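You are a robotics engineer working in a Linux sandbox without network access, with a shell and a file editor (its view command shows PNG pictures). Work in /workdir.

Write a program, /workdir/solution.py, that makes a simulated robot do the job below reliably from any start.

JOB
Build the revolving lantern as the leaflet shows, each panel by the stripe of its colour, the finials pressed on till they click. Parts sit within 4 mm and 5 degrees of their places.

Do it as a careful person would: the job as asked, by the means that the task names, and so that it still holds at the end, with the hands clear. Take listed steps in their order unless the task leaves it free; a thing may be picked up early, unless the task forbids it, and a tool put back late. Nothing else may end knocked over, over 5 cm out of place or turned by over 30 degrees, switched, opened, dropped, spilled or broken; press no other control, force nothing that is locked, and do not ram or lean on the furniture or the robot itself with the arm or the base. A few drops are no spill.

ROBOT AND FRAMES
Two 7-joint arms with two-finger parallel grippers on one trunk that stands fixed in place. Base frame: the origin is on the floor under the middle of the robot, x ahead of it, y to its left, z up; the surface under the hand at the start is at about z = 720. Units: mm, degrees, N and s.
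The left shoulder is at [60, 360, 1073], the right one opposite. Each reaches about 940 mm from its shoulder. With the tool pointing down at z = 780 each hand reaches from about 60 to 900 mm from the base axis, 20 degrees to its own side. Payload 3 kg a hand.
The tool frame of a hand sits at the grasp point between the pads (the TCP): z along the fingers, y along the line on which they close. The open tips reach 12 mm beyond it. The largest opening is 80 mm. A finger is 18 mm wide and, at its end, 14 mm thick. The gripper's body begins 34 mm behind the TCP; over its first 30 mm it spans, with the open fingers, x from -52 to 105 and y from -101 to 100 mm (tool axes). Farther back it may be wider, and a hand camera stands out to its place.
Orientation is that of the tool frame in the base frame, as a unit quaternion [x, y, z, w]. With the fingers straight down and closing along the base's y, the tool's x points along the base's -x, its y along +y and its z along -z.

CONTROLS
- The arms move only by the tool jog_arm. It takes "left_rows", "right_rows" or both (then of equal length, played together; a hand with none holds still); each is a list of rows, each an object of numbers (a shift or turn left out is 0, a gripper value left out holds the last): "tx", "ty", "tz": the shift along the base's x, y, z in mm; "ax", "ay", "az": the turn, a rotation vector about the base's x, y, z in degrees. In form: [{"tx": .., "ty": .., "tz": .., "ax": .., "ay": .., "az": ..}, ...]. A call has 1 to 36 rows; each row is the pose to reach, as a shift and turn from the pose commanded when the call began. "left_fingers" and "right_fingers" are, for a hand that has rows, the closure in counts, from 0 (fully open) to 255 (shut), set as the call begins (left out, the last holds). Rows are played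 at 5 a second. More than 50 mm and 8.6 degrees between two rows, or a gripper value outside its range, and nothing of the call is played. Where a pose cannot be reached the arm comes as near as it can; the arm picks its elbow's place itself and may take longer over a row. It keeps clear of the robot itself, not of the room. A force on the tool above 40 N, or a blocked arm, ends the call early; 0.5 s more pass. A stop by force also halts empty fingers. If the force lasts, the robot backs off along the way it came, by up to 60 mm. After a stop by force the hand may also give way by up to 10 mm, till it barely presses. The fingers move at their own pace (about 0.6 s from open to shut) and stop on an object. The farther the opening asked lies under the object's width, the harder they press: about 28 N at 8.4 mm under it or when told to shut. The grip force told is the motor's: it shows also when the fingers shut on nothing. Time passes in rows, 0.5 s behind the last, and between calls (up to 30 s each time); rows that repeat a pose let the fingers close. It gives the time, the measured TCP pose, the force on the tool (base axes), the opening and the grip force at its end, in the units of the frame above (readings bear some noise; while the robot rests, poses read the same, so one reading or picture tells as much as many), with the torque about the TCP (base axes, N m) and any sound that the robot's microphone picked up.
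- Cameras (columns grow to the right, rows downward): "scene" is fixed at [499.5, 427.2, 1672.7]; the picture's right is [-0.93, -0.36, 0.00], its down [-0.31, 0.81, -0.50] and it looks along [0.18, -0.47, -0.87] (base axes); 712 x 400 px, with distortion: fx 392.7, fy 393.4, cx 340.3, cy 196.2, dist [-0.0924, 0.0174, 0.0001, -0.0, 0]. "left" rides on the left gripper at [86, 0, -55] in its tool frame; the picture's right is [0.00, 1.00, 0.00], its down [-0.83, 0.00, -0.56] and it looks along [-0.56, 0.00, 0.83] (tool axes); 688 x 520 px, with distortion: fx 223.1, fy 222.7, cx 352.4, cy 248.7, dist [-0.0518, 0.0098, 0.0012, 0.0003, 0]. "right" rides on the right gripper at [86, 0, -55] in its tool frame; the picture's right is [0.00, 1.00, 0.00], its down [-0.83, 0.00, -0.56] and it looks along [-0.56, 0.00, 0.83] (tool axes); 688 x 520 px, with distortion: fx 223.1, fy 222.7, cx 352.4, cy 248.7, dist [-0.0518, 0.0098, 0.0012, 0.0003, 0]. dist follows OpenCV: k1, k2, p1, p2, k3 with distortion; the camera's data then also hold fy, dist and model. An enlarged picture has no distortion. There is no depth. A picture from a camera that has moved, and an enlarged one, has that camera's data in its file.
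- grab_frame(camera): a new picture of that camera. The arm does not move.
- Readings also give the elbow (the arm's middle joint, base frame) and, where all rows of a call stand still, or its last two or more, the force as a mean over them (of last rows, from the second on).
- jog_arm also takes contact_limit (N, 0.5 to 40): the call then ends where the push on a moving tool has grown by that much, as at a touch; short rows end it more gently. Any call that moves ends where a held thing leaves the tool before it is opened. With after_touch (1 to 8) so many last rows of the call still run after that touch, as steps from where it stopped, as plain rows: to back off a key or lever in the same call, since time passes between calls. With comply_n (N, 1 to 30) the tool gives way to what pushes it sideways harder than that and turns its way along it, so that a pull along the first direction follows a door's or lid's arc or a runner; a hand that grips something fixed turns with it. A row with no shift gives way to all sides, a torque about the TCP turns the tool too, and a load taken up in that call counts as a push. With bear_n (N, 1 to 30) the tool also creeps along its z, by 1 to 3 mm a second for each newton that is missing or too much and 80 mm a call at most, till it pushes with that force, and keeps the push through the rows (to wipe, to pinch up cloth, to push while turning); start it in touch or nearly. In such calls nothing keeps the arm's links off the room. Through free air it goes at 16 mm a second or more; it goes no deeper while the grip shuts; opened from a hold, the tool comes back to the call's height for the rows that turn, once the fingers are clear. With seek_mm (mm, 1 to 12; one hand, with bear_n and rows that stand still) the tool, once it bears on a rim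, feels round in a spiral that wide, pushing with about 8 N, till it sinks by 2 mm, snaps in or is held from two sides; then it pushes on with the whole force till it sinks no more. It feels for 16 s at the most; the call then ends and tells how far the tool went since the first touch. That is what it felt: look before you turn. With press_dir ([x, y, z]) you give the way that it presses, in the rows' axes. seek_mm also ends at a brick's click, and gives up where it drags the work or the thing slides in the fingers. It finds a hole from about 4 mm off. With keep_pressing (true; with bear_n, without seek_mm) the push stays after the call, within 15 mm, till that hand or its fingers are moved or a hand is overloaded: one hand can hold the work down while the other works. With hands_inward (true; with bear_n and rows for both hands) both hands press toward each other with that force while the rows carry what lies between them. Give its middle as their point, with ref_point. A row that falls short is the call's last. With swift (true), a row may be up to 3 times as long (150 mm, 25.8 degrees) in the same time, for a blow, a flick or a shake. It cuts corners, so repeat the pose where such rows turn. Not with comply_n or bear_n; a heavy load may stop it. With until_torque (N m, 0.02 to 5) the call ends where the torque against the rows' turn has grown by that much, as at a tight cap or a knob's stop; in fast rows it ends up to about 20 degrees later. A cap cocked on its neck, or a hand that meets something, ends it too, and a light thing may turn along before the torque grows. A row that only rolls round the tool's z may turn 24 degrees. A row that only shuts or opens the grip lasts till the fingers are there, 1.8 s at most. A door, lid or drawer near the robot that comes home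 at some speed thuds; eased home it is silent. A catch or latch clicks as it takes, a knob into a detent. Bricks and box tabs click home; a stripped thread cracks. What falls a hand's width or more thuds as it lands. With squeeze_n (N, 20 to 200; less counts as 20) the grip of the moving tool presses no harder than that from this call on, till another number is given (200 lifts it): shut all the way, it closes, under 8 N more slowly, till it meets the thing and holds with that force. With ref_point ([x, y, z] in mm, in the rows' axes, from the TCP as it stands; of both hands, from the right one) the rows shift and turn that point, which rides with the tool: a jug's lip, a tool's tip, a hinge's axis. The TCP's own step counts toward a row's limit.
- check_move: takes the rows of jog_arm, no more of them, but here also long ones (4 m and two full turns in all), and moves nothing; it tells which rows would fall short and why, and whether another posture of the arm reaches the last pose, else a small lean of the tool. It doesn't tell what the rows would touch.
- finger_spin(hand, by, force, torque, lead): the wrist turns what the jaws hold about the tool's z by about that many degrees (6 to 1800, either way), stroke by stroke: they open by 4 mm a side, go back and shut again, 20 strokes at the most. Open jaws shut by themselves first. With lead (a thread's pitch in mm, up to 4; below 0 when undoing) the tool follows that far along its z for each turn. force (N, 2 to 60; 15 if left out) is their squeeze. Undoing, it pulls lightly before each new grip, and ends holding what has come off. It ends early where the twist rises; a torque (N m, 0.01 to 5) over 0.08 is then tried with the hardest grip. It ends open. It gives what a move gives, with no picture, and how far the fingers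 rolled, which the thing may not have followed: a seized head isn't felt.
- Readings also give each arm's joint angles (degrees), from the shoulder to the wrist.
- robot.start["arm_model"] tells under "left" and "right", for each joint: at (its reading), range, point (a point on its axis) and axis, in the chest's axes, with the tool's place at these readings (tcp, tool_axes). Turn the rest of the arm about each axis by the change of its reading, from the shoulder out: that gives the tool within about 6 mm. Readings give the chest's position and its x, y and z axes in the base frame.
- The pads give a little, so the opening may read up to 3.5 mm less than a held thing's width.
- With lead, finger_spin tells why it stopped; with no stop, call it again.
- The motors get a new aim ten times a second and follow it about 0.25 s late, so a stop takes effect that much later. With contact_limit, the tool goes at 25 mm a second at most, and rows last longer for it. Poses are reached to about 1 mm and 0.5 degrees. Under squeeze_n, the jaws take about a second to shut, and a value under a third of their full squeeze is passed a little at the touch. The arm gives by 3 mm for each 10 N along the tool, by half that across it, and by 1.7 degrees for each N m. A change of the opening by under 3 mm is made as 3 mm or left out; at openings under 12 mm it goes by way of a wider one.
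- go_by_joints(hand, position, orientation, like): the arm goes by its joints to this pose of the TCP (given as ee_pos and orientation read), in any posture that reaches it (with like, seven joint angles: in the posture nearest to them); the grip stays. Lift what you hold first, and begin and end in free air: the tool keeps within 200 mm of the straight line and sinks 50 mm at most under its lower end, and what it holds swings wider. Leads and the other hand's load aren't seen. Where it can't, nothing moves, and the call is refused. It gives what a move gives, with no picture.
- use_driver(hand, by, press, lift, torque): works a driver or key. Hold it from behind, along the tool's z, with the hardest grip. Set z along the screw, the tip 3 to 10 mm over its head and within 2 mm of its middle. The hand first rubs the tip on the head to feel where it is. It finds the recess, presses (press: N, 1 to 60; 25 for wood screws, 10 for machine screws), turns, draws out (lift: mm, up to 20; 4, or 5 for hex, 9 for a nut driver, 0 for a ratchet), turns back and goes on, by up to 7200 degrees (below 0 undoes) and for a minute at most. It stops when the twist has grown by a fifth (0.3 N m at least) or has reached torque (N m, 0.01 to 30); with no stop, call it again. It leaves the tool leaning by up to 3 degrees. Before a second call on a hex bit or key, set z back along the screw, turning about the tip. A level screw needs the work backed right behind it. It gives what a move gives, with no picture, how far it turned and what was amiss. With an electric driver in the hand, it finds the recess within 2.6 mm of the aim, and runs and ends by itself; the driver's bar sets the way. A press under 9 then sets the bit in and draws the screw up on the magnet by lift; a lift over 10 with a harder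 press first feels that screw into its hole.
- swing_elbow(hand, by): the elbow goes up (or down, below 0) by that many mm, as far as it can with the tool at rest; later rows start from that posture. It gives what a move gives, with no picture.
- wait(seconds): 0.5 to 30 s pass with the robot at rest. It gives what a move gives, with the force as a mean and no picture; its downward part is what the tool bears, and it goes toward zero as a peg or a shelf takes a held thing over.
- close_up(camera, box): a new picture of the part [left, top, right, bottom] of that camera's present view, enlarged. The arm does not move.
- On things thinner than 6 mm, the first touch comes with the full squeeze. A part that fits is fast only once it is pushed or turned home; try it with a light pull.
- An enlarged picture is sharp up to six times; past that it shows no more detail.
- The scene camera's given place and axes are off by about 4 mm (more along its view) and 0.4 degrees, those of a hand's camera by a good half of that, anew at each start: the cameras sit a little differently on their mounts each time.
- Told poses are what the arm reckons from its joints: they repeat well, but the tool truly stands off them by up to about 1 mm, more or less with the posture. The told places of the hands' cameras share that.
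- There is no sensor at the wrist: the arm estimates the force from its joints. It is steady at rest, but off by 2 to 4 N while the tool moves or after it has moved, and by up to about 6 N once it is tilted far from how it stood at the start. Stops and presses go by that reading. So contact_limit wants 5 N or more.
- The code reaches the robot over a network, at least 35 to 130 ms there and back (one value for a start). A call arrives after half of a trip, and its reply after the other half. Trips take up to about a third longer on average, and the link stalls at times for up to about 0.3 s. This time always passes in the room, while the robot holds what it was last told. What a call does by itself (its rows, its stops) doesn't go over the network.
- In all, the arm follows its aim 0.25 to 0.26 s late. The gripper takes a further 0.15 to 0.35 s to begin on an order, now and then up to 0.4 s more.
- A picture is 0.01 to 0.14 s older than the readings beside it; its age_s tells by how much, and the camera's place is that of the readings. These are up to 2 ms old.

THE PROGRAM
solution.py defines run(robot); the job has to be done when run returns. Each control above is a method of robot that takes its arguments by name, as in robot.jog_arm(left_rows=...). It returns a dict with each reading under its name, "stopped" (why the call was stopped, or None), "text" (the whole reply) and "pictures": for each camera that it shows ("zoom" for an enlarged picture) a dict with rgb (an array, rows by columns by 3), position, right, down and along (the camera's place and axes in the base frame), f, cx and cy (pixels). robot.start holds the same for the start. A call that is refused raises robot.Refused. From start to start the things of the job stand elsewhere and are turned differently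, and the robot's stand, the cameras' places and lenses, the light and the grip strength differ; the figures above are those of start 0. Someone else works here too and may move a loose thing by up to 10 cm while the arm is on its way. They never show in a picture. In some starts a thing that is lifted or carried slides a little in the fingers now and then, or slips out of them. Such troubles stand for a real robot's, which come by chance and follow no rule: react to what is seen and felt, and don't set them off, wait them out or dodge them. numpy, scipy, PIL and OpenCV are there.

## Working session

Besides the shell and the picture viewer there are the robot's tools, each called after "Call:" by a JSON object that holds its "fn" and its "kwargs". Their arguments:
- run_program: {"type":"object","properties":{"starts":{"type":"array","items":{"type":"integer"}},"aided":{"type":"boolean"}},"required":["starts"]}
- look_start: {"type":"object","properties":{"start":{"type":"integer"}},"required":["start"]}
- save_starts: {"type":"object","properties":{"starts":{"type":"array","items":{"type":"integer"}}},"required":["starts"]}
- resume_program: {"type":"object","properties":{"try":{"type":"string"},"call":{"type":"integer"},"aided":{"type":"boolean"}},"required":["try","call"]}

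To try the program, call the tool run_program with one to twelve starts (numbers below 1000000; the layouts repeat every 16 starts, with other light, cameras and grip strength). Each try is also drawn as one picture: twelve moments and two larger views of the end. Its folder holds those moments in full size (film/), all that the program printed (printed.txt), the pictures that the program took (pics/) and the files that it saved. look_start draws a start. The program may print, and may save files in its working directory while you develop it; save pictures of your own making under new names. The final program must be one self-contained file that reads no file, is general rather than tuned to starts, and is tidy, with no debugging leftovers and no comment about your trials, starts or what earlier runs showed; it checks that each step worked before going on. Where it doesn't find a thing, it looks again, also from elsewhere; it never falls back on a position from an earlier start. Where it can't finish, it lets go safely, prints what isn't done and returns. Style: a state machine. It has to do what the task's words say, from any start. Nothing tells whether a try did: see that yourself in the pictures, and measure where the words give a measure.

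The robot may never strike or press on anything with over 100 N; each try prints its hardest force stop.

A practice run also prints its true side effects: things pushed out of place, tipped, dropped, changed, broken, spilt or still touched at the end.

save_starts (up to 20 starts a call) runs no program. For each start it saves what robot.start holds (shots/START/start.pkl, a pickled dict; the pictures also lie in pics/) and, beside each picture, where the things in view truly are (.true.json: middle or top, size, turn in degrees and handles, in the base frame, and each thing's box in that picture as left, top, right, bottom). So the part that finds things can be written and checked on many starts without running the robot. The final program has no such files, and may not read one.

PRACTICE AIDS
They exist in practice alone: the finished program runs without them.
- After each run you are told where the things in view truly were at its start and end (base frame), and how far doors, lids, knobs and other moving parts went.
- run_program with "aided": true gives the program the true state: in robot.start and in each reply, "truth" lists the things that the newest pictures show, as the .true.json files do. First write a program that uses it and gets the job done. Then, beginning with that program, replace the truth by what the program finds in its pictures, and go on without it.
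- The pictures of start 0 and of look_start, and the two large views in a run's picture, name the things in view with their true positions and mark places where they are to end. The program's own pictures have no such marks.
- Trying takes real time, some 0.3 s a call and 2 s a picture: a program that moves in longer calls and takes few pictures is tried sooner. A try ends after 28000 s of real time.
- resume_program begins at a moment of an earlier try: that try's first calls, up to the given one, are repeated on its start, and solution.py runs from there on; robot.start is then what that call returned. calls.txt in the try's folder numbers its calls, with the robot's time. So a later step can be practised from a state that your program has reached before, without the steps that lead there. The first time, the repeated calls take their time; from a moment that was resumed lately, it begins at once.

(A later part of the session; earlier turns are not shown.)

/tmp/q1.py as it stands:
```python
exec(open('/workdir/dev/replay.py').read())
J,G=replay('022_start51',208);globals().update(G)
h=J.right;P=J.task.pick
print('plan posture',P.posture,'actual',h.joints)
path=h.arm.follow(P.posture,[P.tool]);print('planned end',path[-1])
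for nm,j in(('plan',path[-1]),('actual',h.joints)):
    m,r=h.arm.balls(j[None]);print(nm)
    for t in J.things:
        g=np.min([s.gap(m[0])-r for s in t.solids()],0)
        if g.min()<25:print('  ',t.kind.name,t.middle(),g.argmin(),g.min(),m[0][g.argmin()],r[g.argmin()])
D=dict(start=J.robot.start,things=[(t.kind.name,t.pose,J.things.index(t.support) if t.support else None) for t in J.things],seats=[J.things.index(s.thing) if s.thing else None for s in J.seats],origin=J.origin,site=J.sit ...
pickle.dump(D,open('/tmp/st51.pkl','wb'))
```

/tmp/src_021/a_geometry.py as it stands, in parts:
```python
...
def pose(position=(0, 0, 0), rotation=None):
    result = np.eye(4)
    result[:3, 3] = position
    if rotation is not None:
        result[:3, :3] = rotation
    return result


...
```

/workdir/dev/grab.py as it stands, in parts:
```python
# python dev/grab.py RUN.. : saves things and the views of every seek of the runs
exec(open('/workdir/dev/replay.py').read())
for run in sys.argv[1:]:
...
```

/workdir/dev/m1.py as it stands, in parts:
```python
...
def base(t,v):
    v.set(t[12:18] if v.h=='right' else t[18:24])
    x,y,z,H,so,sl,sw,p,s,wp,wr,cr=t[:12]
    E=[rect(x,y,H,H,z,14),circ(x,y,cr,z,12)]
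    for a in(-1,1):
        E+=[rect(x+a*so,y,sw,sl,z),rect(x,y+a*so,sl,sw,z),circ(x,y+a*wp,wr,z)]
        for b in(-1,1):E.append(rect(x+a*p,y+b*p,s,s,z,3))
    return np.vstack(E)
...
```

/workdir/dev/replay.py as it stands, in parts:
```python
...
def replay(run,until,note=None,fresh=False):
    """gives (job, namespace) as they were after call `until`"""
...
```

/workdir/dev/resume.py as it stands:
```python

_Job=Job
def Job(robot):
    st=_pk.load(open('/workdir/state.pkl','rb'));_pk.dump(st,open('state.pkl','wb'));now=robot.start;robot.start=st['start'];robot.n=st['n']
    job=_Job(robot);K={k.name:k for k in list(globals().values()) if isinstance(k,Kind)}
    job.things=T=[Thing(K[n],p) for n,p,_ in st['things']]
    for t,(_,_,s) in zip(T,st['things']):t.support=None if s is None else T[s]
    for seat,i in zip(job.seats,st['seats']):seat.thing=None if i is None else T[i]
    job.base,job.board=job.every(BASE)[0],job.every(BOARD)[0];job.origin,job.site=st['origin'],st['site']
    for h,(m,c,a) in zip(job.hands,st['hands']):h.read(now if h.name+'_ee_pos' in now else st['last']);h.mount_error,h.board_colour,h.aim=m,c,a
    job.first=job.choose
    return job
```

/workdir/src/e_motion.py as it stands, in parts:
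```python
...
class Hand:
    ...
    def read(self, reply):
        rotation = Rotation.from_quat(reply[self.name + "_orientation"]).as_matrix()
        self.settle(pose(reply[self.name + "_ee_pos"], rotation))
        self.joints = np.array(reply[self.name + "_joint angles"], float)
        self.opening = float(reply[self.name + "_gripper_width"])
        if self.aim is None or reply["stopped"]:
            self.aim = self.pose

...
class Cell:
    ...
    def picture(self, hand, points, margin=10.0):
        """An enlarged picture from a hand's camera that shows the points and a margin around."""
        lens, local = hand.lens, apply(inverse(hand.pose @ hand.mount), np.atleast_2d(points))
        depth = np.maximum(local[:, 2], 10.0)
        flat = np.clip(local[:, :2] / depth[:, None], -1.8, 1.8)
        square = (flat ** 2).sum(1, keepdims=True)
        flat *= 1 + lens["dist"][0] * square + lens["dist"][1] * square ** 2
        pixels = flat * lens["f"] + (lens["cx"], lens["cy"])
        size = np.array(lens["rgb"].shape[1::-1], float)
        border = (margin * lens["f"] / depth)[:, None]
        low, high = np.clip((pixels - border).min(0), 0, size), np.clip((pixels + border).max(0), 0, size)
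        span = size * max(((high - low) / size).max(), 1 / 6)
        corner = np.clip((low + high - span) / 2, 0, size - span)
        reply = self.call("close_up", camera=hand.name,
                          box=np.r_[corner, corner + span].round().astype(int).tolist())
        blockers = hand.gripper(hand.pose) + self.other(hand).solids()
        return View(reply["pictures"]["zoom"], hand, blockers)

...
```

```bash
cd /workdir && grep -n "yellow panel" runs/022_start55/log.txt | head -3; awk '/task yellow panel/{f=1} f' runs/022_start55/log.txt | grep -v "lined" | cut -c1-170 | head -120
```

```text
5:#28 find yellow panel [ 716.2 -303.3  790.5] tilt 2 score 0.78 quality 0.57
6:#28 find yellow panel [ 780.8 -441.3  789.9] tilt 2 score 0.73 quality 0.60
162:#341 task yellow panel [ -43.2 -224.9   59.3] tilt 2 right c2.1 to [-1.2 60.  28.1] tilt 0 z [-0.3  1.8 -9.8] [ 1.7 -0.  -9.9] t=622 real=1220 cpu=152
#341 task yellow panel [ -43.2 -224.9   59.3] tilt 2 right c2.1 to [-1.2 60.  28.1] tilt 0 z [-0.3  1.8 -9.8] [ 1.7 -0.  -9.9] t=622 real=1220 cpu=152
#344 confirm quality 0.74 moved [ 1.2  0.  -0.1]
#346 grip width 2.40 off [-0.3  0.4  0.4]
#352 gauge q 0.63 fq 0.67 own [ 2.1  0.3  0.3 -0.  -0.1  0.1] whole [-0.6 -1.6 -0.4  0.2]
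#356 gauge q 0.60 fq 0.68 own [0.3 0.1 0.2 0.1 0.  0.1] whole [-0.1 -0.1 -0.2 -0.1]
   #360 jog_arm stopped=stopped in row 7 (right hand): the force on the tool changed by as muc heard=None
#362 gauge q 0.59 fq 0.67 own [-0.1  0.  -0.  -0.1 -0.1 -0.1] whole [ 0.2 -0.2 -0.2 -0.1]
#362 enter depth -0.39 F [-1.2  0.5  1.8]
#365 gauge q 0.59 fq 0.68 own [0.1 0.1 0.2 0.  0.1 0.1] whole [-0.   0.1 -0.1  0. ]
#368 gauge q 0.62 fq 0.66 own [-0.4 -0.2 -0.3 -0.   0.1 -0. ] whole [-0.1 -0.1  0.3  0.1]
#374 gauge q 0.59 fq 0.65 own [ 0.3  0.3  0.2  0.1 -0.2  0.1] whole [-0.1  0.1 -0.  -0.1]
#374 enter depth 5.60 F [-2.3  0.4  0.7]
#376 lower left [ 0.8 -0.6  0.1]
#380 gauge q 0.50 fq 0.72 own [ 1.9 -2.8  2.8  0.5  0.4  0.6] whole [ 0.3 -0.2 -0.4 -0.1]
#380 inspect off 6.80 turned 5.92 at [-1.3 65.2 30. ]
#382 elbow by 21.77 left 4.61
#384 gauge q 0.71 fq 0.79 own [ 1.9 -3.3 -1.2 -0.3  0.4  0.7] whole [-0.4 -0.3 -0.1  0.1]
#384 inspect off 6.47 turned 6.03 at [-1.5 64.1 26.5]
#384 PRINT Trouble: a yellow panel doesn't sit in its place.
#384 recover
#384 task yellow panel [-2.7 63.7 84.3] tilt 0 right c1.2 to [-1.3 57.6 26.9] tilt 0 z [ 1.7  0.2 -9.9] [ 1.7 -0.  -9.9] t=684 real=1341 cpu=163
#387 confirm quality 0.43 moved [0.1 0.  0.1]
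#389 grip width 2.40 off [-0.5  0.1 -0.6]
#395 gauge q 0.61 fq 0.68 own [-0.4  0.3 -2.  -0.1 -0.1 -0. ] whole [-0.2  0.8  0.1  0.1]
#399 gauge q 0.62 fq 0.66 own [-0.4 -0.2 -0.7 -0.   0.   0.1] whole [ 0.2 -0.4  0.3  0. ]
   #403 jog_arm stopped=stopped in row 6 (right hand): the force on the tool changed by as muc heard=None
#405 gauge q 0.61 fq 0.66 own [ 0.7 -0.1  0.2  0.  -0.1  0.1] whole [-0.6 -0.2 -0.   0. ]
#405 enter depth -0.11 F [-1.6  0.2  3. ]
#408 gauge q 0.61 fq 0.67 own [-0.2  0.3 -0.1 -0.   0.1  0. ] whole [ 0.   0.2  0.  -0. ]
#411 gauge q 0.59 fq 0.64 own [-0.1 -0.2 -0.1 -0.1 -0.  -0. ] whole [ 0.1 -0.3  0.  -0.1]
   #415 jog_arm stopped=stopped in row 6 (right hand): the force on the tool changed by as muc heard=None
#417 gauge q 0.60 fq 0.67 own [-0.3  0.7  0.  -0.  -0.   0.1] whole [0.  0.6 0.1 0. ]
#417 enter depth 0.03 F [-1.3 -0.5  1.2]
#420 gauge q 0.61 fq 0.66 own [ 0.2 -0.2  0.1  0.1  0.1 -0.1] whole [-0.4 -0.3 -0.2  0.1]
#424 gauge q 0.60 fq 0.64 own [-0.3 -0.4 -0.1 -0.2 -0.  -0. ] whole [ 0.4 -0.2  0.1 -0.1]
#430 gauge q 0.58 fq 0.64 own [ 0.3  0.3 -0.1  0.1 -0.   0. ] whole [-0.4  0.1 -0.1  0.1]
#430 enter depth 4.60 F [-0.9 -1.   1.5]
#432 lower left [ 0.  -0.   0.7]
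#436 gauge q 0.59 fq 0.70 own [ 0.9 -0.   1.4  0.6  0.8  0.3] whole [ 0.1 -0.   0.2 -0. ]
#436 inspect off 8.10 turned 6.97 at [-1.4 66.5 30.1]
#439 gauge q 0.61 fq 0.76 own [ 0.2  0.7 -0.5 -1.7 -0.1  0.5] whole [ 0.2 -0.1 -0.3  0.1]
#439 inspect off 8.76 turned 7.38 at [-1.1 65.1 28. ]
#439 PRINT Trouble: a yellow panel doesn't sit in its place.
#439 recover
#439 task yellow panel [-3.  66.5 86.2] tilt 2 right c1.2 to [-1.3 58.  27.2] tilt 0 z [ 1.8 -0.  -9.8] [ 1.7  0.  -9.8] t=755 real=1478 cpu=170
#442 confirm quality 0.58 moved [ 0.2 -0.8 -0. ]
#444 grip width 2.40 off [ 0.3 -0.4 -0.2]
#450 gauge q 0.61 fq 0.68 own [ 0.3  0.5 -0.5 -0.1  0.4  0.1] whole [-0.4  0.3  0.1 -0. ]
#454 gauge q 0.61 fq 0.67 own [-0.5 -0.1  0.   0.   0.   0. ] whole [-0.1  0.   0.2  0.1]
#460 gauge q 0.62 fq 0.67 own [ 0.   0.1  0.3 -0.  -0.2 -0.1] whole [ 0.   0.   0.1 -0.1]
#460 enter depth -0.06 F [-1.7 -0.3  7. ]
#463 gauge q 0.61 fq 0.66 own [ 0.1 -0.1 -0.1 -0.  -0.   0.1] whole [-0.1 -0.2 -0.2 -0.1]
#466 gauge q 0.62 fq 0.66 own [-0.2  0.1 -0.   0.   0.   0. ] whole [ 0.  0. -0. -0.]
#472 gauge q 0.61 fq 0.68 own [-0.2 -0.1 -0.2  0.  -0.  -0.1] whole [0.2 0.  0.1 0. ]
#472 enter depth 4.52 F [-1.3 -0.4  1.6]
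#474 lower left [-1.3  0.5  2.8]
#478 gauge q 0.60 fq 0.68 own [ 0.6  0.3 -0.2  0.   0.3  0.2] whole [-0.1  0.1 -0.1 -0.2]
#478 inspect off 5.66 turned 4.89 at [-1.5 63.2 30.6]
#481 gauge q 0.70 fq 0.75 own [-0.3  0.1 -2.  -0.4 -0.1  0.9] whole [ 0.1 -0.6 -0.2  0. ]
#481 inspect off 5.17 turned 5.74 at [-1.9 62.7 29. ]
#481 PRINT Trouble: a yellow panel doesn't sit in its place.
#481 recover
#481 task yellow panel [-2.9 62.4 87.3] tilt 0 right c1.4 to [-1.2 57.5 27.3] tilt 0 z [ 1.7  0.1 -9.9] [ 1.8 -0.  -9.8] t=818 real=1592 cpu=176
#484 confirm quality 0.59 moved [0.4 0.8 0.1]
#486 grip width 2.40 off [ 0.1 -0.3  0. ]
#492 gauge q 0.59 fq 0.67 own [ 0.6  0.8 -1.9 -0.   0.1  0.1] whole [-0.3  1.  -0.1  0. ]
#496 gauge q 0.62 fq 0.70 own [-0.3 -0.4 -0.2  0.1  0.1  0. ] whole [-0.1 -0.4  0.1 -0. ]
   #500 jog_arm stopped=stopped in row 6 (right hand): the force on the tool changed by as muc heard=None
#502 gauge q 0.62 fq 0.68 own [ 0.2  0.  -0.2 -0.1 -0.   0. ] whole [0.  0.1 0.1 0.1]
#502 enter depth -0.32 F [-1.   0.3  1.5]
#505 gauge q 0.62 fq 0.66 own [ 0.  -0.   0.2  0.  -0.  -0. ] whole [ 0.1 -0.1 -0.2 -0. ]
#508 gauge q 0.61 fq 0.69 own [-0.3 -0.   0.2  0.1  0.   0.1] whole [ 0.1 -0.3  0.1 -0.1]
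   #512 jog_arm stopped=stopped in row 6 (right hand): the force on the tool changed by as muc heard=None
#514 gauge q 0.62 fq 0.69 own [-0.1 -0.3 -0.5 -0.  -0.1 -0. ] whole [-0.1  0.1  0.2  0.1]
#514 enter depth -0.48 F [-0.9  0.2  1.4]
#517 gauge q 0.62 fq 0.69 own [ 0.2  0.5  0.  -0.   0.  -0.1] whole [-0.1  0.3 -0.1 -0. ]
#520 gauge q 0.61 fq 0.70 own [ 0.1 -0.2  0.1 -0.   0.1  0.1] whole [ 0.2 -0.3 -0.  -0.1]
   #524 jog_arm stopped=stopped in row 6 (right hand): the force on the tool changed by as muc heard=None
#526 gauge q 0.61 fq 0.67 own [-0.1  0.2 -0.   0.1 -0.1  0.1] whole [-0.1  0.1 -0.   0.1]
#526 enter depth -0.49 F [-0.7 -0.7  2. ]
#529 gauge q 0.62 fq 0.67 own [ 0.3 -0.   0.4 -0.   0.  -0. ] whole [-0.   0.  -0.2  0. ]
#532 gauge q 0.62 fq 0.69 own [-0.3  0.2 -0.5 -0.  -0.1 -0. ] whole [0.1 0.  0.1 0. ]
#538 gauge q 0.62 fq 0.68 own [ 0.1 -0.2  0.3 -0.   0.  -0. ] whole [-0.3 -0.   0.1  0.1]
#538 enter depth -0.39 F [-1.9  0.1  7. ]
#541 gauge q 0.61 fq 0.68 own [-0.2 -0.6 -0.1 -0.2 -0.1 -0.1] whole [ 0.3 -0.3 -0.1 -0.1]
#544 gauge q 0.61 fq 0.70 own [ 0.2  0.4  0.2  0.  -0.  -0. ] whole [-0.1  0.2 -0.2 -0.1]
   #548 jog_arm stopped=stopped in row 7 (right hand): the force on the tool changed by as muc heard=None
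#550 gauge q 0.62 fq 0.67 own [-0.2 -0.1  0.3 -0.1 -0.  -0. ] whole [-0.   0.1  0.3  0.1]
#550 enter depth -0.39 F [-1.7 -0.2  1.7]
#551 PRINT Trouble: a yellow panel doesn't go into its seat.
#551 recover
#558 gauge q 0.60 fq 0.67 own [ 0.5  0.1 -0.2 -0.   0.1  0.1] whole [-0.   0.2 -0.1 -0.1]
#562 gauge q 0.62 fq 0.69 own [-0.2 -0.1 -0.1  0.2  0.   0. ] whole [-0.1 -0.4 -0.   0.1]
#568 gauge q 0.62 fq 0.68 own [ 0.   0.   0.1 -0.1 -0.2 -0. ] whole [0.1 0.2 0.  0.1]
#568 enter depth -0.34 F [-1.7 -0.5  6.8]
#571 gauge q 0.61 fq 0.70 own [-0.2  0.2 -0.2 -0.  -0.   0. ] whole [ 0.1 -0.1 -0.1 -0.1]
#574 gauge q 0.62 fq 0.69 own [0.3 0.  0.2 0.1 0.1 0. ] whole [-0.2  0.2 -0.   0. ]
   #578 jog_arm stopped=stopped in row 6 (right hand): the force on the tool changed by as muc heard=None
#580 gauge q 0.62 fq 0.67 own [-0.2 -0.1 -0.1 -0.  -0.1 -0.2] whole [ 0.1 -0.1  0.2  0. ]
#580 enter depth -0.46 F [-1.3 -1.2  2.4]
#583 gauge q 0.62 fq 0.67 own [0.2 0.2 0.2 0.  0.1 0. ] whole [-0.1 -0.1 -0.1 -0. ]
#586 gauge q 0.62 fq 0.69 own [-0.2 -0.4  0.1 -0.  -0.  -0. ] whole [-0.   0.1  0.  -0. ]
   #590 jog_arm stopped=stopped in row 7 (right hand): the force on the tool changed by as muc heard=None
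#592 gauge q 0.60 fq 0.67 own [ 0.1  0.2 -0.1  0.1 -0.   0.1] whole [-0.3 -0.   0.1  0.1]
#592 enter depth -0.18 F [-1.2  0.4  2.2]
#595 gauge q 0.62 fq 0.66 own [ 0.  -0.1 -0.1 -0.1 -0.1 -0. ] whole [ 0.1 -0.2 -0.1 -0. ]
#598 gauge q 0.62 fq 0.68 own [-0.1  0.   0.  -0.1 -0.2  0. ] whole [ 0.2  0.1  0.  -0. ]
#604 gauge q 0.61 fq 0.68 own [ 0.1  0.  -0.1  0.   0.1  0. ] whole [-0.   0.2 -0.1 -0.1]
#604 enter depth -0.58 F [-3.1  0.3  7.9]
#607 gauge q 0.61 fq 0.70 own [ 0.   0.2 -0.   0.   0.  -0.1] whole [ 0.1 -0.2 -0.1 -0. ]
#610 gauge q 0.62 fq 0.71 own [-0.1  0.   0.   0.   0.2  0. ] whole [-0.   0.3  0.1  0. ]
#616 gauge q 0.61 fq 0.69 own [-0.3 -0.2  0.3 -0.1 -0.2  0.1] whole [ 0.4 -0.1 -0.   0.1]
#616 enter depth -0.36 F [-2.3 -0.6  7.8]
#617 PRINT Trouble: a yellow panel doesn't go into its seat.
#617 recover
#624 gauge q 0.62 fq 0.67 own [ 0.3 -0.   0.1  0.   0.2 -0.1] whole [-0.4 -0.   0.1 -0.1]
#628 gauge q 0.62 fq 0.69 own [-0.1 -0.1 -0.2 -0.  -0.   0. ] whole [-0.1 -0.2 -0.1  0. ]
#634 gauge q 0.61 fq 0.66 own [ 0.1  0.  -0.  -0.  -0.2 -0. ] whole [0.1 0.1 0.2 0. ]
#634 enter depth -0.57 F [-2.3 -0.6  8. ]
#637 gauge q 0.62 fq 0.67 own [ 0.   0.1 -0.4  0.1  0.   0. ] whole [-0.1 -0.1 -0.2  0. ]
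```

```bash
cd /workdir && (nohup python /tmp/q1.py > /tmp/q1.txt 2>&1 &); grep -n "inspect\|task" runs/022_start55/log.txt | cut -c1-150 | sed -n 1,60p; tail -n +560 runs/022_start55/log.txt | head -0; awk -F'#' '$2+0>=637 && $2+0<790' runs/022_start55/log.txt | grep -v "gauge\|stopped" | cut -c1-200 | head -50; python - <<'EOF'
import cv2,numpy as np
ims=[cv2.imread(f'/workdir/runs/022_start55/ov/{n}_gauge.jpg') for n in (356,374,380)]
print([i.shape for i in ims]);cv2.imwrite('/workdir/m0.jpg',np.vstack([i for i in ims if i.shape==ims[0].shape]))
EOF
```

```text
23:#28 task finial [-121.4   93.2    8.2] tilt 85 left c15.5 to [-182.5   60.6    2.1] tilt 8 z [-4.2 -0.6 -9.1] [ 6.8  3.9 -6.2] t=30 real=170 cpu=27
41:#56 task finial [-128.3  -80.8    8.6] tilt 86 right c10.2 to [-182.8  -89.4    2.1] tilt 8 z [-0.7  3.5 -9.3] [ 5.9 -5.9 -5.4] t=103 real=288 cpu=
45:#67 task finial [-125.2   26.4    9. ] tilt 87 left c8.3 to [-182.6   30.6    2.1] tilt 8 z [ 4.1 -2.  -8.9] [ 5.6  5.6 -6.2] t=134 real=362 cpu=56
49:#79 task finial [-144.7  119.3    8.6] tilt 90 left c17.2 to [-182.9 -149.4    3.5] tilt 19 z [-6.4  1.  -7.6] [ 3.6 -3.6 -8.6] t=174 real=436 cpu=
54:#90 task tea light [-189.2  145.9   16.4] tilt 1 right c2.0 to [ 0.1 30.9 22.2] tilt 0 z [  0.    0.1 -10. ] [ -0.    0.1 -10. ] t=207 real=538 cpu
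64:#115 inspect off 0.31 turned 0.72 at [ 0.2 30.7 22. ]
66:#115 task tea light [  74.5 -277.9   16.4] tilt 0 right c8.2 to [-182.4  110.6    1. ] tilt 0 z [-0.   1.7 -9.9] [-0.9  1.5 -9.8] t=265 real=680 cp
70:#127 task tea light [-183.8  112.2   16.2] tilt 0 right c1.5 to [  0.2 -31.7  22.2] tilt 0 z [ -0.  -0. -10.] [  0.  -0. -10.] t=320 real=720 cpu=1
80:#151 inspect off 0.65 turned 0.82 at [ -0.3 -31.8  22.1]
81:#151 task spindle [-144.1  399.7   59.3] tilt 0 left c1.7 to [ 0.3 -0.4  7.2] tilt 0 z [ 2.3 -2.6 -9.4] [ 3.  -1.7 -9.4] t=348 real=763 cpu=130
94:#182 inspect off 0.67 turned 0.39 at [0.8 0.4 7.2]
95:#182 task carousel [-194.4 -428.9   30.3] tilt 16 right c0.7 to [-0.6  0.5 72.7] tilt 0 z [ 1.4  2.4 -9.6] [ -0.   0. -10.] t=391 real=852 cpu=134
105:#208 inspect off 0.28 turned 0.84 at [ 0.4  0.  71.8]
106:#208 task post [-144.6  199.9   79.2] tilt 0 right c2.1 to [56.6 58.1  8. ] tilt 0 z [ 0.1  3.4 -9.4] [ 3.4  0.  -9.4] t=428 real=914 cpu=137
116:#234 inspect off 0.71 turned 3.26 at [57.7 57.8  8.5]
117:#234 task post [-145.2  300.3   79.7] tilt 0 right c1.9 to [ 56.8 -57.8   7.1] tilt 0 z [-0.1  3.5 -9.4] [ 3.4 -0.  -9.4] t=464 real=974 cpu=140
127:#260 inspect off 0.43 turned 3.87 at [ 58.4 -57.4   7.9]
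128:#260 task post [-144.5  249.8   79.4] tilt 0 left c1.6 to [-58.9  58.5   7.7] tilt 0 z [ -0.   0. -10.] [ -0.   0. -10.] t=502 real=1025 cpu=142
138:#287 inspect off 0.05 turned 0.33 at [-58.2  57.9   8. ]
139:#287 task post [-144.8  350.4   79.5] tilt 0 left c1.7 to [-58.6 -57.6   8.4] tilt 0 z [ 3.4  0.2 -9.4] [ 3.4 -0.  -9.4] t=542 real=1080 cpu=145
149:#313 inspect off 0.54 turned 0.89 at [-57.7 -58.    8.1]
150:#313 task red panel [ -43.4 -362.4   59.3] tilt 2 right c6.3 to [57.3  0.1 28.3] tilt 0 z [-0.3  5.  -8.7] [ 0.   5.  -8.6] t=577 real=1147 cpu=14
161:#341 inspect off 2.92 turned 1.71 at [53.9 -0.7 29.3]
162:#341 task yellow panel [ -43.2 -224.9   59.3] tilt 2 right c2.1 to [-1.2 60.  28.1] tilt 0 z [-0.3  1.8 -9.8] [ 1.7 -0.  -9.9] t=622 real=1220 cpu
178:#380 inspect off 6.80 turned 5.92 at [-1.3 65.2 30. ]
181:#384 inspect off 6.47 turned 6.03 at [-1.5 64.1 26.5]
184:#384 task yellow panel [-2.7 63.7 84.3] tilt 0 right c1.2 to [-1.3 57.6 26.9] tilt 0 z [ 1.7  0.2 -9.9] [ 1.7 -0.  -9.9] t=684 real=1341 cpu=163
206:#436 inspect off 8.10 turned 6.97 at [-1.4 66.5 30.1]
208:#439 inspect off 8.76 turned 7.38 at [-1.1 65.1 28. ]
211:#439 task yellow panel [-3.  66.5 86.2] tilt 2 right c1.2 to [-1.3 58.  27.2] tilt 0 z [ 1.8 -0.  -9.8] [ 1.7  0.  -9.8] t=755 real=1478 cpu=170
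226:#478 inspect off 5.66 turned 4.89 at [-1.5 63.2 30.6]
228:#481 inspect off 5.17 turned 5.74 at [-1.9 62.7 29. ]
231:#481 task yellow panel [-2.9 62.4 87.3] tilt 0 right c1.4 to [-1.2 57.5 27.3] tilt 0 z [ 1.7  0.1 -9.9] [ 1.8 -0.  -9.8] t=818 real=1592 cpu=176
329:#699 task yellow panel [-3.  63.3 92.3] tilt 0 right c2.5 to [-1.2 58.2 27.2] tilt 1 z [ -0.   0. -10.] [  0.1  -0.  -10. ] t=1029 real=2049 cpu=1
360:#773 inspect off 2.72 turned 0.85 at [ 1.  57.7 25.8]
361:#773 task yellow panel [  21.4 -362.8   58.7] tilt 2 right c1.5 to [ -1.8 -58.3  27.4] tilt 0 z [ -0.4   0.  -10. ] [  0.  -0. -10.] t=1102 real=2
371:#800 inspect off 3.39 turned 0.56 at [ -0.3 -56.2  31.1]
372:#800 task red panel [  22.9 -226.4   59.3] tilt 1 right c2.2 to [-59.5   0.5  27.5] tilt 0 z [ -0.2  -0.1 -10. ] [  0.   0. -10.] t=1146 real=2254
382:#828 inspect off 2.68 turned 0.49 at [-57.1   0.7  25.8]
383:#828 task crown [  0.5 270.4  11.6] tilt 0 left c2.5 to [ -1.4   0.3 147.6] tilt 0 z [ -0.1  -0.  -10. ] [  0.   0. -10.] t=1192 real=2312 cpu=206
393:#850 inspect off 2.73 turned 0.55 at [  2.6  -0.3 148.6]
394:#850 task finial [-149.6  -29.9   12.8] tilt 0 right c1.2 to [ 56.6  58.1 155.4] tilt 0 z [ 3.   1.7 -9.4] [ 3.3  1.2 -9.4] t=1232 real=2354 cpu=2
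404:#873 task finial [-183.1  -87.4   13.6] tilt 0 right c1.2 to [ 55.9 -57.5 155.3] tilt 0 z [  0.8   0.4 -10. ] [  0.9  -0.2 -10. ] t=1271 real=2396
414:#896 task finial [-182.8   30.9   13.4] tilt 0 left c0.4 to [-60.2  59.  154.4] tilt 0 z [ -0.  -0. -10.] [  0.1  -0.  -10. ] t=1309 real=2438 cpu
424:#919 task finial [-184.9 -146.    13.6] tilt 0 right c0.4 to [-59.  -57.7 155.7] tilt 0 z [ -0.   0. -10.] [  0.  -0. -10.] t=1344 real=2487 cpu=2
#643 lined off [-0.3  0.4  0.9] turn [-0.   0.1 -0.3]
#646 enter depth -0.37 F [-1.8  0.   2.5]
#655 lined off [-0.2 -0.4  1.3] turn [-0.   0.1 -0.1]
#658 enter depth -0.42 F [-2.4 -0.1  7.2]
#667 lined off [ 0.6 -0.2  1.4] turn [-0.   0.1 -0.1]
#670 enter depth -0.32 F [-1.1  0.5  1.9]
#679 lined off [-0.   0.7  1.1] turn [-0.1  0.   0. ]
#682 enter depth -0.46 F [-2.3  1.   7.5]
#683 PRINT Trouble: a yellow panel doesn't go into its seat.
#683 recover
#691 aside yellow panel [-3.  63.3 92.3] tilt 0 q 0.68 off [ 0.  -0.8  2.7]
#699 around yellow panel [-3.  63.9 92.4] tilt 0 q 0.57 n 2
#699 around crown [  0.5 270.6  10.6] tilt 0 q 0.71 n 2
#699 around finial [-150.3  -29.8   12.7] tilt 1 q 0.74 n 2
#699 around finial [-184.1  -87.    13.1] tilt 0 q 0.77 n 2
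#699 around finial [-183.1   31.7   12.8] tilt 1 q 0.56 n 2
#699 task yellow panel [-3.  63.3 92.3] tilt 0 right c2.5 to [-1.2 58.2 27.2] tilt 1 z [ -0.   0. -10.] [  0.1  -0.  -10. ] t=1029 real=2049 cpu=194
#701 confirm quality 0.75 moved [-0.2 -0.3  0.4]
#703 grip width 2.40 off [0.4 0.3 0. ]
#716 lined off [ 0.4 -1.1  1.6] turn [ 0.1  0.1 -0.2]
#719 enter depth -0.44 F [-1.4 -0.3  2. ]
#728 lined off [ 0.6 -0.   0.8] turn [-0.2 -0.1 -0.2]
#731 enter depth -0.40 F [-2.  -0.6  6.6]
#740 lined off [-0.4 -0.4  0.9] turn [ 0.1  0.  -0. ]
#743 enter depth -1.16 F [-2.1 -0.6  8.4]
#752 lined off [0.1 0.1 1.3] turn [-0.1  0.1 -0.2]
#755 enter depth -0.79 F [-1.4  0.   7.6]
#764 lined off [ 0.2 -0.9  0.7] turn [-0.2  0.3 -0.1]
#767 enter depth 4.85 F [0.2 0.2 1.4]
#769 lower left [-0.3 -0.2  0.7]
#773 inspect off 2.72 turned 0.85 at [ 1.  57.7 25.8]
#773 task yellow panel [  21.4 -362.8   58.7] tilt 2 right c1.5 to [ -1.8 -58.3  27.4] tilt 0 z [ -0.4   0.  -10. ] [  0.  -0. -10.] t=1102 real=2197 cpu=201
#776 confirm quality 0.42 moved [-0.4  0.1 -0.5]
#778 grip width 2.40 off [-0.4  0.3  0.4]
[(600, 1600, 3), (600, 1600, 3), (600, 1600, 3)]
```

View /workdir/m0.jpg

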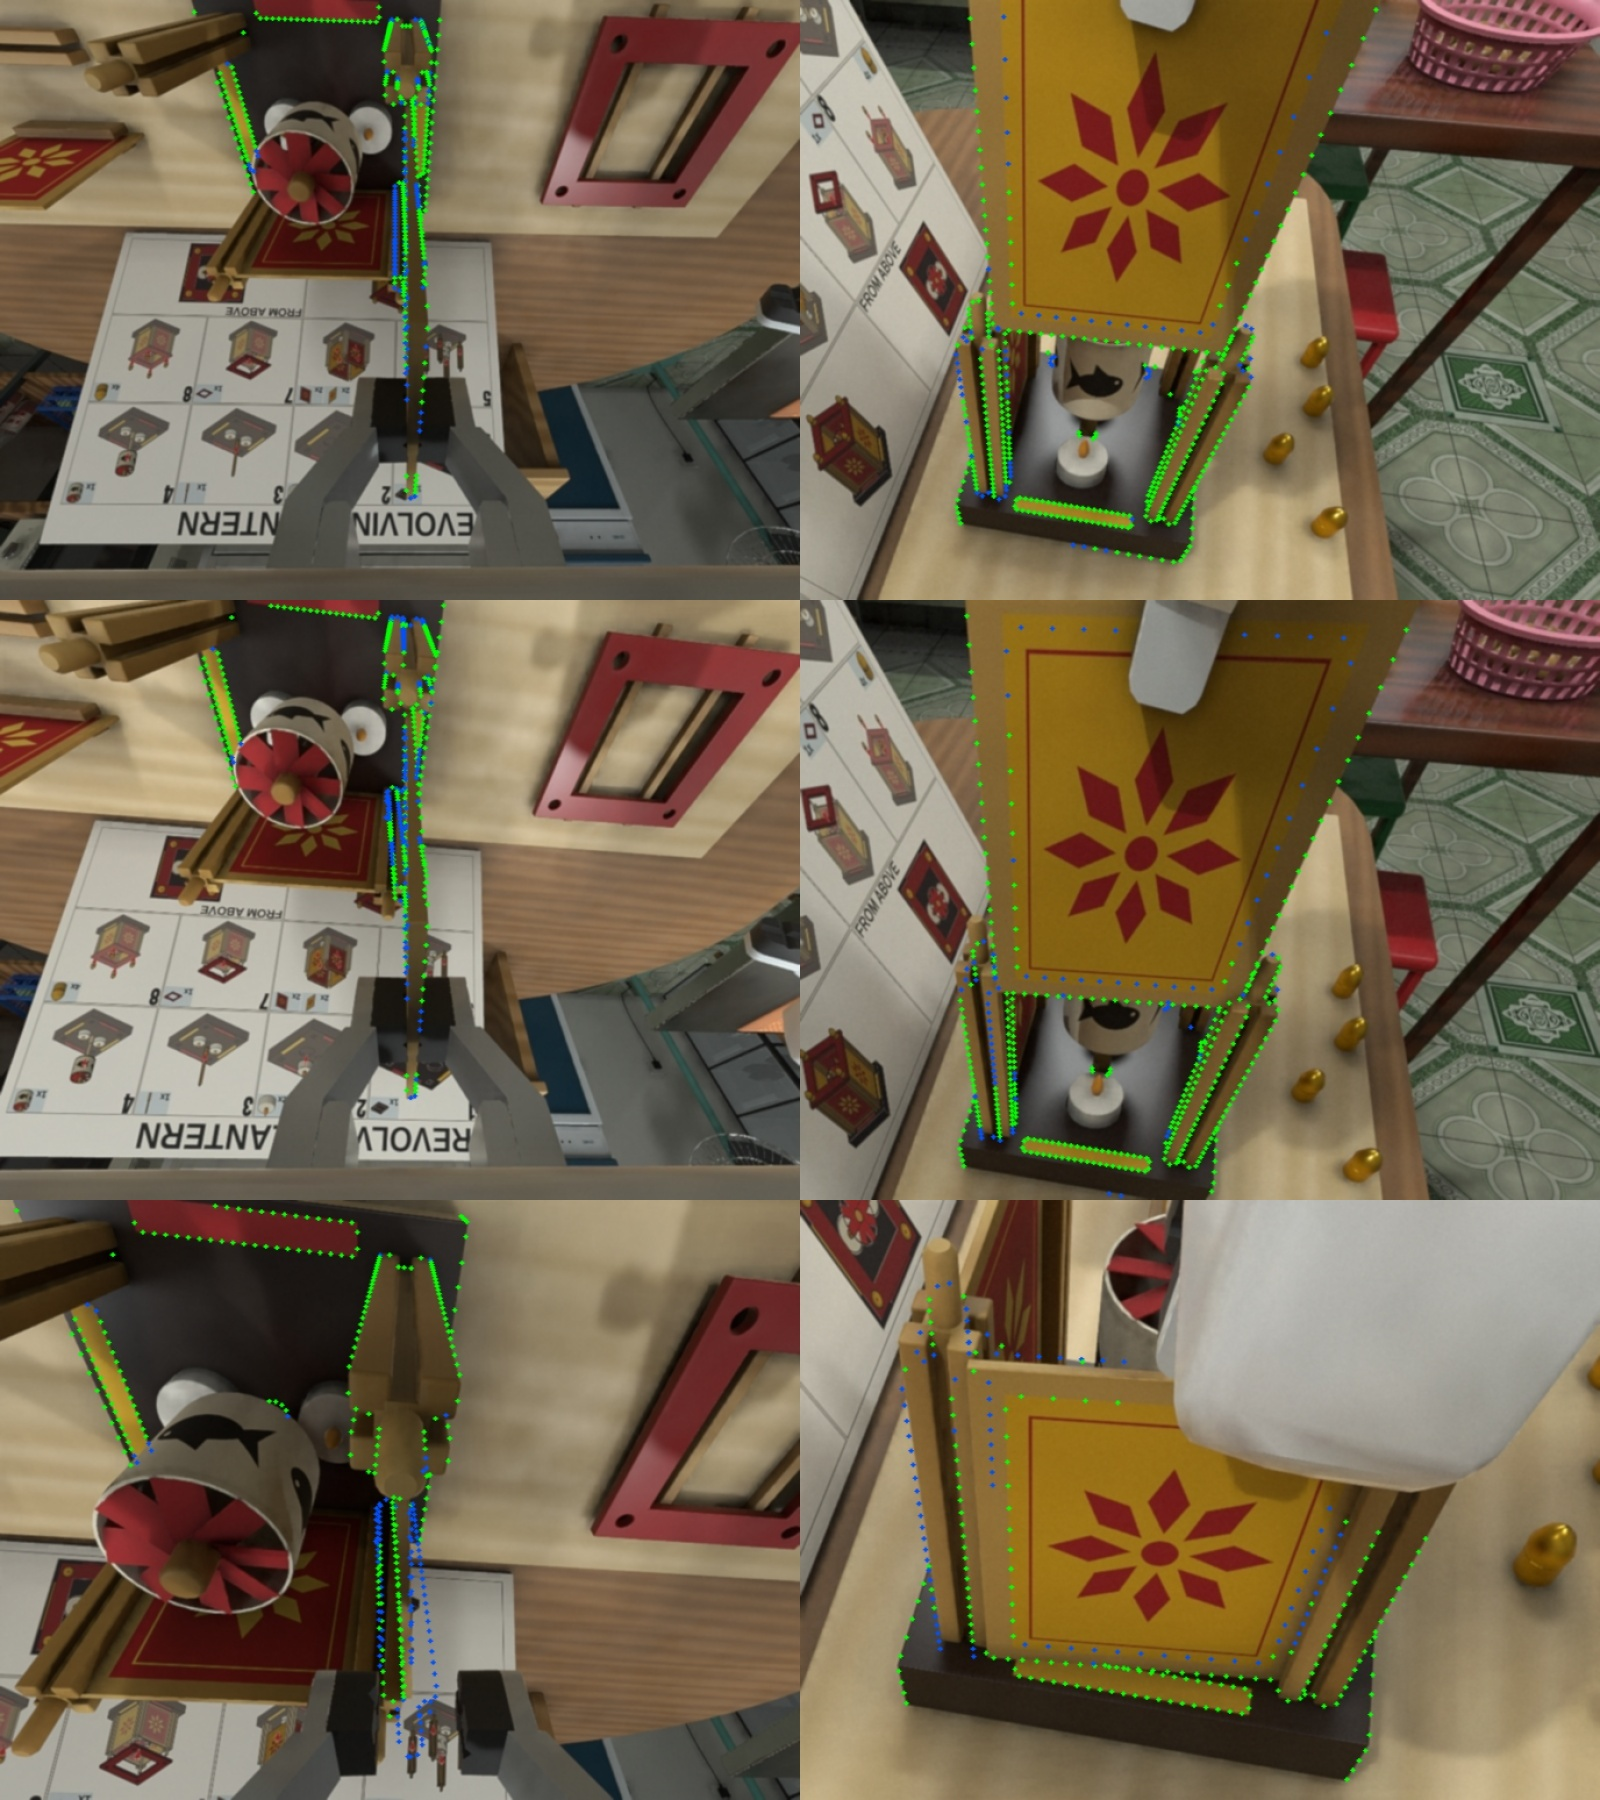

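```bash
cd /workdir && cat src/d_vision.py | sed -n 95,331p
```

```text
        tangents, outward = rows[:, 3:6] @ thing.pose[:3, :3].T, rows[:, 12:15] @ thing.pose[:3, :3].T
        across = np.cross(tangents, self.points - eye)
        across *= np.where((across * outward).sum(1) < 0, -1, 1)[:, None]
        self.across = across / (np.linalg.norm(across, axis=1, keepdims=True) + 1e-9)
        pixels = view.project(self.points)[0]
        normals = self.across @ view.pose[:3, :2]
        normals /= np.linalg.norm(normals, axis=1, keepdims=True) + 1e-9
        moved = view.project(self.points + self.across)[0] - pixels
        self.grain = 1 / np.maximum((moved * normals).sum(1), 1e-3)       # mm to a pixel
        self.step = np.maximum(max(reach / 20, 0.13), 0.5 * self.grain)
        line = pixels[:, None] + normals[:, None] * np.outer(self.step / self.grain, TRACE)[..., None]
        along = normals[:, None, ::-1] * (1, -1)
        rgb = sum(view.sample(line + shift * along) for shift in (-3, -1, 1, 3)) / 4
        shade = np.sqrt(rgb / 255)
        self.strength = np.linalg.norm(shade[:, 6:-2] - shade[:, 2:-6], axis=2)
        inside = np.ones_like(self.strength)
        for colour in set(rows[:, 15].astype(int)) - {ANY}:
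            which = rows[:, 15] == colour
            inside[which] = colour_share(rgb[which, :-8], colour, view.hand.board_colour)
        self.evidence = self.strength ** 2 / (self.strength ** 2 + 0.035 ** 2) * (0.3 + 0.7 * inside)

    def match(self, reach):
        """For each edgelet, how far out the likeliest edge lies, and how clear it is."""
        before, middle, after = self.strength[:, :-2], self.strength[:, 1:-1], self.strength[:, 2:]
        places = np.outer(self.step, TRACE[5:-5])
        nearness = np.exp(-2 * (places / np.maximum(reach, 3 * self.grain)[:, None]) ** 2)
        peaks = self.evidence[:, 1:-1] * ((middle >= before) & (middle > after))
        best = np.arange(self.count), (peaks * np.sqrt(middle) * nearness).argmax(1)
        bend = np.minimum(before[best] - 2 * middle[best] + after[best], -1e-6)
        between_samples = np.clip(0.5 * (before[best] - after[best]) / bend, -0.5, 0.5)
        return places[best] + between_samples * self.step, peaks[best]

    def agreement(self):
        """The share of the edgelets that lie on an edge in the picture."""
        offsets, clearness = self.match(1.0)
        return float(np.mean(clearness * np.exp(-0.5 * offsets ** 2 / (0.35 ** 2 + self.grain ** 2))))


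class Freedom:
    """A shift and a turn that a fit may find, with the spread that is expected of each."""

    def __init__(self, spread):
        self.spread, self.value = np.maximum(np.array(spread, float), 1e-3), np.zeros(6)

    def motion(self):
        return pose(self.value[:3], turn(self.value[3:]))


class Fit:
    """Moves things and cameras, within the freedoms given, till their edges match the views."""

    def __init__(self, views, things, solids):
        self.views, self.things, self.solids, self.freedoms = views, things, solids, []
        for view in views:
            view.pose = view.told @ view.hand.mount_error
        self.starts = {item: item.pose for item in views + things}
        self.links = {item: [] for item in self.starts}

    def free(self, items, spread, frame=None):
        """Lets the items move as one in the axes of the frame, or each in its own."""
        freedom = Freedom(spread)
        self.freedoms.append(freedom)
        for item in items:
            self.links[item].append((freedom, item.pose if frame is None else frame))
        return freedom

    def free_views(self, views, shift, spin):
        """Lets each place of a camera be off by itself."""
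        while views:
            same = [view for view in views if distance(view.told, views[0].told) < 0.5]
            self.free(same, [shift] * 3 + [spin] * 3)
            views = [view for view in views if view not in same]

    def update(self):
        for item, links in self.links.items():
            item.pose = self.starts[item]
            for freedom, frame in links:
                item.pose = frame @ freedom.motion() @ inverse(frame) @ item.pose

    def values(self):
        return np.concatenate([freedom.value for freedom in self.freedoms])

    def adopt(self, values):
        for freedom, value in zip(self.freedoms, values.reshape(-1, 6).copy()):
            freedom.value = value
        self.update()

    def traces(self, reach, things=None, views=None):
        solids = self.solids + [solid for thing in self.things for solid in thing.solids()]
        traces = [Trace(view, thing, solids, reach)
                  for view in views or self.views for thing in things or self.things]
        return [trace for trace in traces if trace.count > 3]

    def rates(self, trace, freedoms):
        """How far each edgelet moves outward for a unit of each of the freedoms' values."""
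        rates = np.zeros((trace.count, len(freedoms), 6))
        for item, sign in ((trace.thing, 1), (trace.view, -1)):
            for freedom, frame in self.links[item]:
                if freedom in freedoms:
                    moments = np.radians(np.cross(trace.points - frame[:3, 3], trace.across))
                    rates[:, freedoms.index(freedom)] += sign * np.hstack(
                        [trace.across @ frame[:3, :3], moments @ frame[:3, :3]])
        return rates.reshape(trace.count, -1)

    def search(self, freedom, reach, things=None, views=None):
        """Tries many values of one freedom, ever nearer to the best, and keeps that one."""
        traces = self.traces(reach, things, views)
        if not traces:
            return
        rates = np.vstack([self.rates(trace, [freedom]) / trace.step[:, None] for trace in traces])
        evidence = np.vstack([trace.evidence for trace in traces]).astype(np.float32)
        skip = 1 + len(rates) // 300
        rates, evidence = rates[::skip].astype(np.float32), np.pad(evidence[::skip], ((0, 0), (9, 9)))
        stiffness = rates.T @ rates / len(rates) / 9 ** 2 + np.diag(1 / freedom.spread ** 2)
        random, rows = np.random.default_rng(0), np.arange(len(rates))[:, None]
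        shape, best = np.linalg.cholesky(np.linalg.inv(stiffness)).T, np.zeros((1, 6))
        for scale, blur, keep in ((1, 2.5, 24), (0.4, 1.8, 12), (0.2, 1.2, 6), (0.1, 0.8, 1)):
            trials = best[random.integers(len(best), size=500)]
            trials = np.vstack([best, trials + scale * random.normal(size=(500, 6)) @ shape])
            places = rates @ trials.T.astype(np.float32) + evidence.shape[1] / 2
            smooth = cv2.GaussianBlur(evidence, (15, 1), blur)
            scores = smooth[rows, np.clip(places, 0, smooth.shape[1] - 1).astype(int)].mean(0)
            scores -= 0.004 * (((trials + freedom.value) / freedom.spread) ** 2).sum(1)
            best = trials[np.argsort(-scores)[:keep]]
        freedom.value = freedom.value + best[0]
        self.update()

    def refine(self, reaches=(2.5, 1.5, 1.0), things=None):
        """Draws the edgelets onto the nearest edges, by robust least squares."""
        spreads = np.concatenate([freedom.spread for freedom in self.freedoms])
        for reach in reaches:
            traces = self.traces(reach, things)
            if not traces:
                return
            rates = np.vstack([self.rates(trace, self.freedoms) for trace in traces])
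            offsets, weights = np.hstack([trace.match(reach) for trace in traces])
            grain = np.concatenate([trace.grain for trace in traces])
            weights *= np.concatenate([np.full(trace.count, min(1, 50 / trace.count))
                                       for trace in traces]) / (0.15 ** 2 + (0.5 * grain) ** 2)
            values = self.values()
            change = np.zeros_like(values)
            for share in (1.0, 0.6, 0.4, 0.3):
                misses = (offsets - rates @ change) / np.maximum(share * reach, 1.2 * grain)
                weighted = rates.T * weights / (1 + misses ** 2) ** 2
                change = np.linalg.solve(weighted @ rates + np.diag(spreads ** -2),
                                         weighted @ offsets - values / spreads ** 2)
            self.adopt(values + change)

    def start_over(self, freedom, thing, spread):
        """Seeks a clearly better fit of a thing with a wider spread, and gives the quality."""
        random, freedom.spread = np.random.default_rng(0), np.array(spread, float)
        quality, values, gain = self.quality(thing), self.values(), 0.1
        for count in range(30):
            freedom.value = freedom.value * (count % 2) + random.normal(size=6) * spread / (1 + count % 2)
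            self.update()
            for reach in (14.0, 6.0):
                self.search(freedom, reach, [thing])
            self.refine()
            if self.quality(thing) > quality + gain:
                quality, values, gain = self.quality(thing), self.values(), 0.0
            self.adopt(values)
        return quality

    def quality(self, thing, views=None):
        """How well the thing's edges agree with the views: from 0 to 1."""
        traces = self.traces(1.0, [thing], views)
        seen = sum(trace.visible for trace in traces)
        return sum(trace.visible * trace.agreement() for trace in traces) / (seen + 0.05)


class ColourMap:
    """How far the views agree that a colour shows at the points of level grids over a region."""

    def __init__(self, views, covered, low, high):
        self.views, self.low = views, np.array(low, float)
        self.shape = tuple(np.ceil((np.array(high) - low) / GRID_STEP).astype(int))
        self.masks = [view.open_pixels(covered) for view in views]
        self.levels = {}

    def warped(self, view, image, height):
        """An image of the view as it lies on the grid at a height."""
        grid = np.c_[(0, GRID_STEP, 0), (GRID_STEP, 0, 0), np.r_[self.low, height] - view.pose[:3, 3]]
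        local = view.pose[:3, :3].T @ grid
        matrix = np.vstack([view.focus * local[:2] + np.outer(view.centre, local[2]), local[2]])
        flat = cv2.warpPerspective(image, matrix, self.shape[::-1],
                                   flags=cv2.INTER_LINEAR | cv2.WARP_INVERSE_MAP)
        depth = local[2, 2] + np.add.outer(local[2, 1] * np.arange(self.shape[0]),
                                           local[2, 0] * np.arange(self.shape[1]))
        return flat * (depth > 20)[..., None]

    def prepare(self, wanted):
        """Works out the grids for pairs of a colour and a height."""
        sums = {key: 0.0 for key in wanted if key not in self.levels}
        for colour in {colour for colour, _ in sums}:
            for view, mask in zip(self.views, self.masks):
                share = colour_share(view.rgb, colour, view.hand.board_colour)
                image = cv2.blur(np.dstack([share * mask, mask]).astype(np.float32), (3, 3))
                for key in sums:
                    if key[0] == colour:
                        sums[key] = sums[key] + self.warped(view, image, key[1])
        self.levels.update({key: total[..., 0] / (total[..., 1] + 0.3) for key, total in sums.items()})

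    def shown(self, rows, frame):
        """The mean share of some spots' colours, with the frame's origin at each grid point."""
        points = apply(frame, rows[:, :3])
        keys = [(int(colour), 4 * round(z / 4)) for colour, z in zip(rows[:, 3], points[:, 2])]
        self.prepare(keys)
        total = np.zeros(self.shape, np.float32)
        for key, offset in zip(keys, (points[:, :2] / GRID_STEP).round().astype(int)):
            here, there = (tuple(slice(max(0, sign * by), max(0, size + min(0, sign * by)))
                                 for by, size in zip(offset, self.shape)) for sign in (-1, 1))
            total[here] += self.levels[key][there]
        return total / len(rows)

    def candidates(self, kind, rests, heights, count):
        """The likeliest poses of a kind in one of its rests, best first, with their scores."""
        frames = []
        for rest, height in itertools.product(rests, heights):
            period = 360 / kind.turns if tilt_of(rest) < 1 else 360
            stride = np.clip(400 / kind.radius, 3, 45)
            frames += [flat_pose(0, 0, height, yaw) @ rest for yaw in np.arange(0, period, stride)]
        self.prepare([(int(row[3]), 4 * round(apply(frame, row[:3])[2] / 4)) for frame in frames
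                      for row in np.vstack([kind.inner, kind.outer])])
        best, which = np.zeros(self.shape, np.float32), np.zeros(self.shape, int)
        for i, frame in enumerate(frames):
            score = self.shown(kind.inner, frame) - 0.8 * self.shown(kind.outer, frame)
            which[score > best] = i
            best = np.maximum(best, score)
        found = []
        while len(found) < count and best.max() > 0.15:
            cell = np.unravel_index(best.argmax(), self.shape)
            place = np.r_[self.low + GRID_STEP * np.array(cell), 0]
            found.append((shifted(frames[which[cell]], place), float(best[cell])))
            cv2.circle(best, (int(cell[1]), int(cell[0])), round(14 / GRID_STEP), 0, -1)
        return found
```

```bash
cd /workdir && cat > dev/g1.py <<'EOF'
# python dev/g1.py RUN FROM TO : saves the inputs of each gauge to /tmp/gauge/ and prints where the posts' tops were believed to be
exec(open('/workdir/dev/replay.py').read())
run,a,b=sys.argv[1],int(sys.argv[2]),int(sys.argv[3]);os.makedirs('/tmp/gauge',exist_ok=True);last={}
def snap(J):return [t.pose.copy() for t in J.things]
def note(J,what,thing=None,views=(),things=None,**k):
    G=J.gauge.__globals__
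    if what=='state' and 'orig' not in last:
        last['orig']=orig=G['Builder'].gauge
        def gauge(self,thing,seat,lookers,holder=None):
            last['pre']=snap(self);last['seat']=self.seats.index(seat);last['holder']=holder and (holder.name,holder.pose)
            last['views']=[];pic=self.picture
            def picture(*x,**y):
                v=pic(*x,**y);d={p:q for p,q in vars(v).items()};d['hand']=v.hand.name;d['blockers']=[(s.frame,s.half,s.is_round) for s in v.blockers];last['views'].append(pickle.dumps(d));return v
            self.picture=picture
            try:return orig(self,thing,seat,lookers,holder)
            finally:del self.picture
        G['Builder'].gauge=gauge
    if what=='gauge' and J.robot.n>=a:
        inv=G['inverse'](J.base.pose);tops=[(G['apply'](inv@s.thing.pose,s.kind.top)-G['apply'](s.local,s.kind.top)) for s in J.seats if s.kind is G['POST'] and s.thing]
        print(J.robot.n,thing.kind.name,len(views),'q%.2f'%k['q'],*tops,flush=True)
        pickle.dump(dict(start=J.robot.start,kinds=[t.kind.name for t in J.things],pre=last['pre'],post=snap(J),thing=J.things.index(thing),seat=last['seat'],holder=last['holder'],views=last['views'],
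          seats=[J.things.index(s.thing) if s.thing else None for s in J.seats],hands=[(h.mount_error,h.board_colour) for h in J.hands]),open('/tmp/gauge/%s_%03d.pkl'%(run,J.robot.n),'wb'))
replay(run,b,note)
EOF
timeout 570 python dev/g1.py 022_start55 280 800; cat /tmp/q1.txt
```

```text
Traceback (most recent call last):
  File "/workdir/dev/g1.py", line 23, in <module>
    replay(run,b,note)
    ~~~~~~^^^^^^^^^^^^
  File "<string>", line 37, in replay
  File "sol", line 2139, in run
  File "sol", line 2456, in enter
  File "sol", line 2429, in sight
  File "/workdir/dev/g1.py", line 15, in gauge
    try:return orig(self,thing,seat,lookers,holder)
               ~~~~^^^^^^^^^^^^^^^^^^^^^^^^^^^^^^^^
  File "sol", line 2059, in gauge
  File "/workdir/dev/g1.py", line 19, in note
    inv=G['inverse'](J.base.pose);tops=[(G['apply'](inv@s.thing.pose,s.kind.top)-G['apply'](s.local,s.kind.top)) for s in J.seats if s.kind is G['POST'] and s.thing]
        ~^^^^^^^^^^^
KeyError: 'inverse'
```

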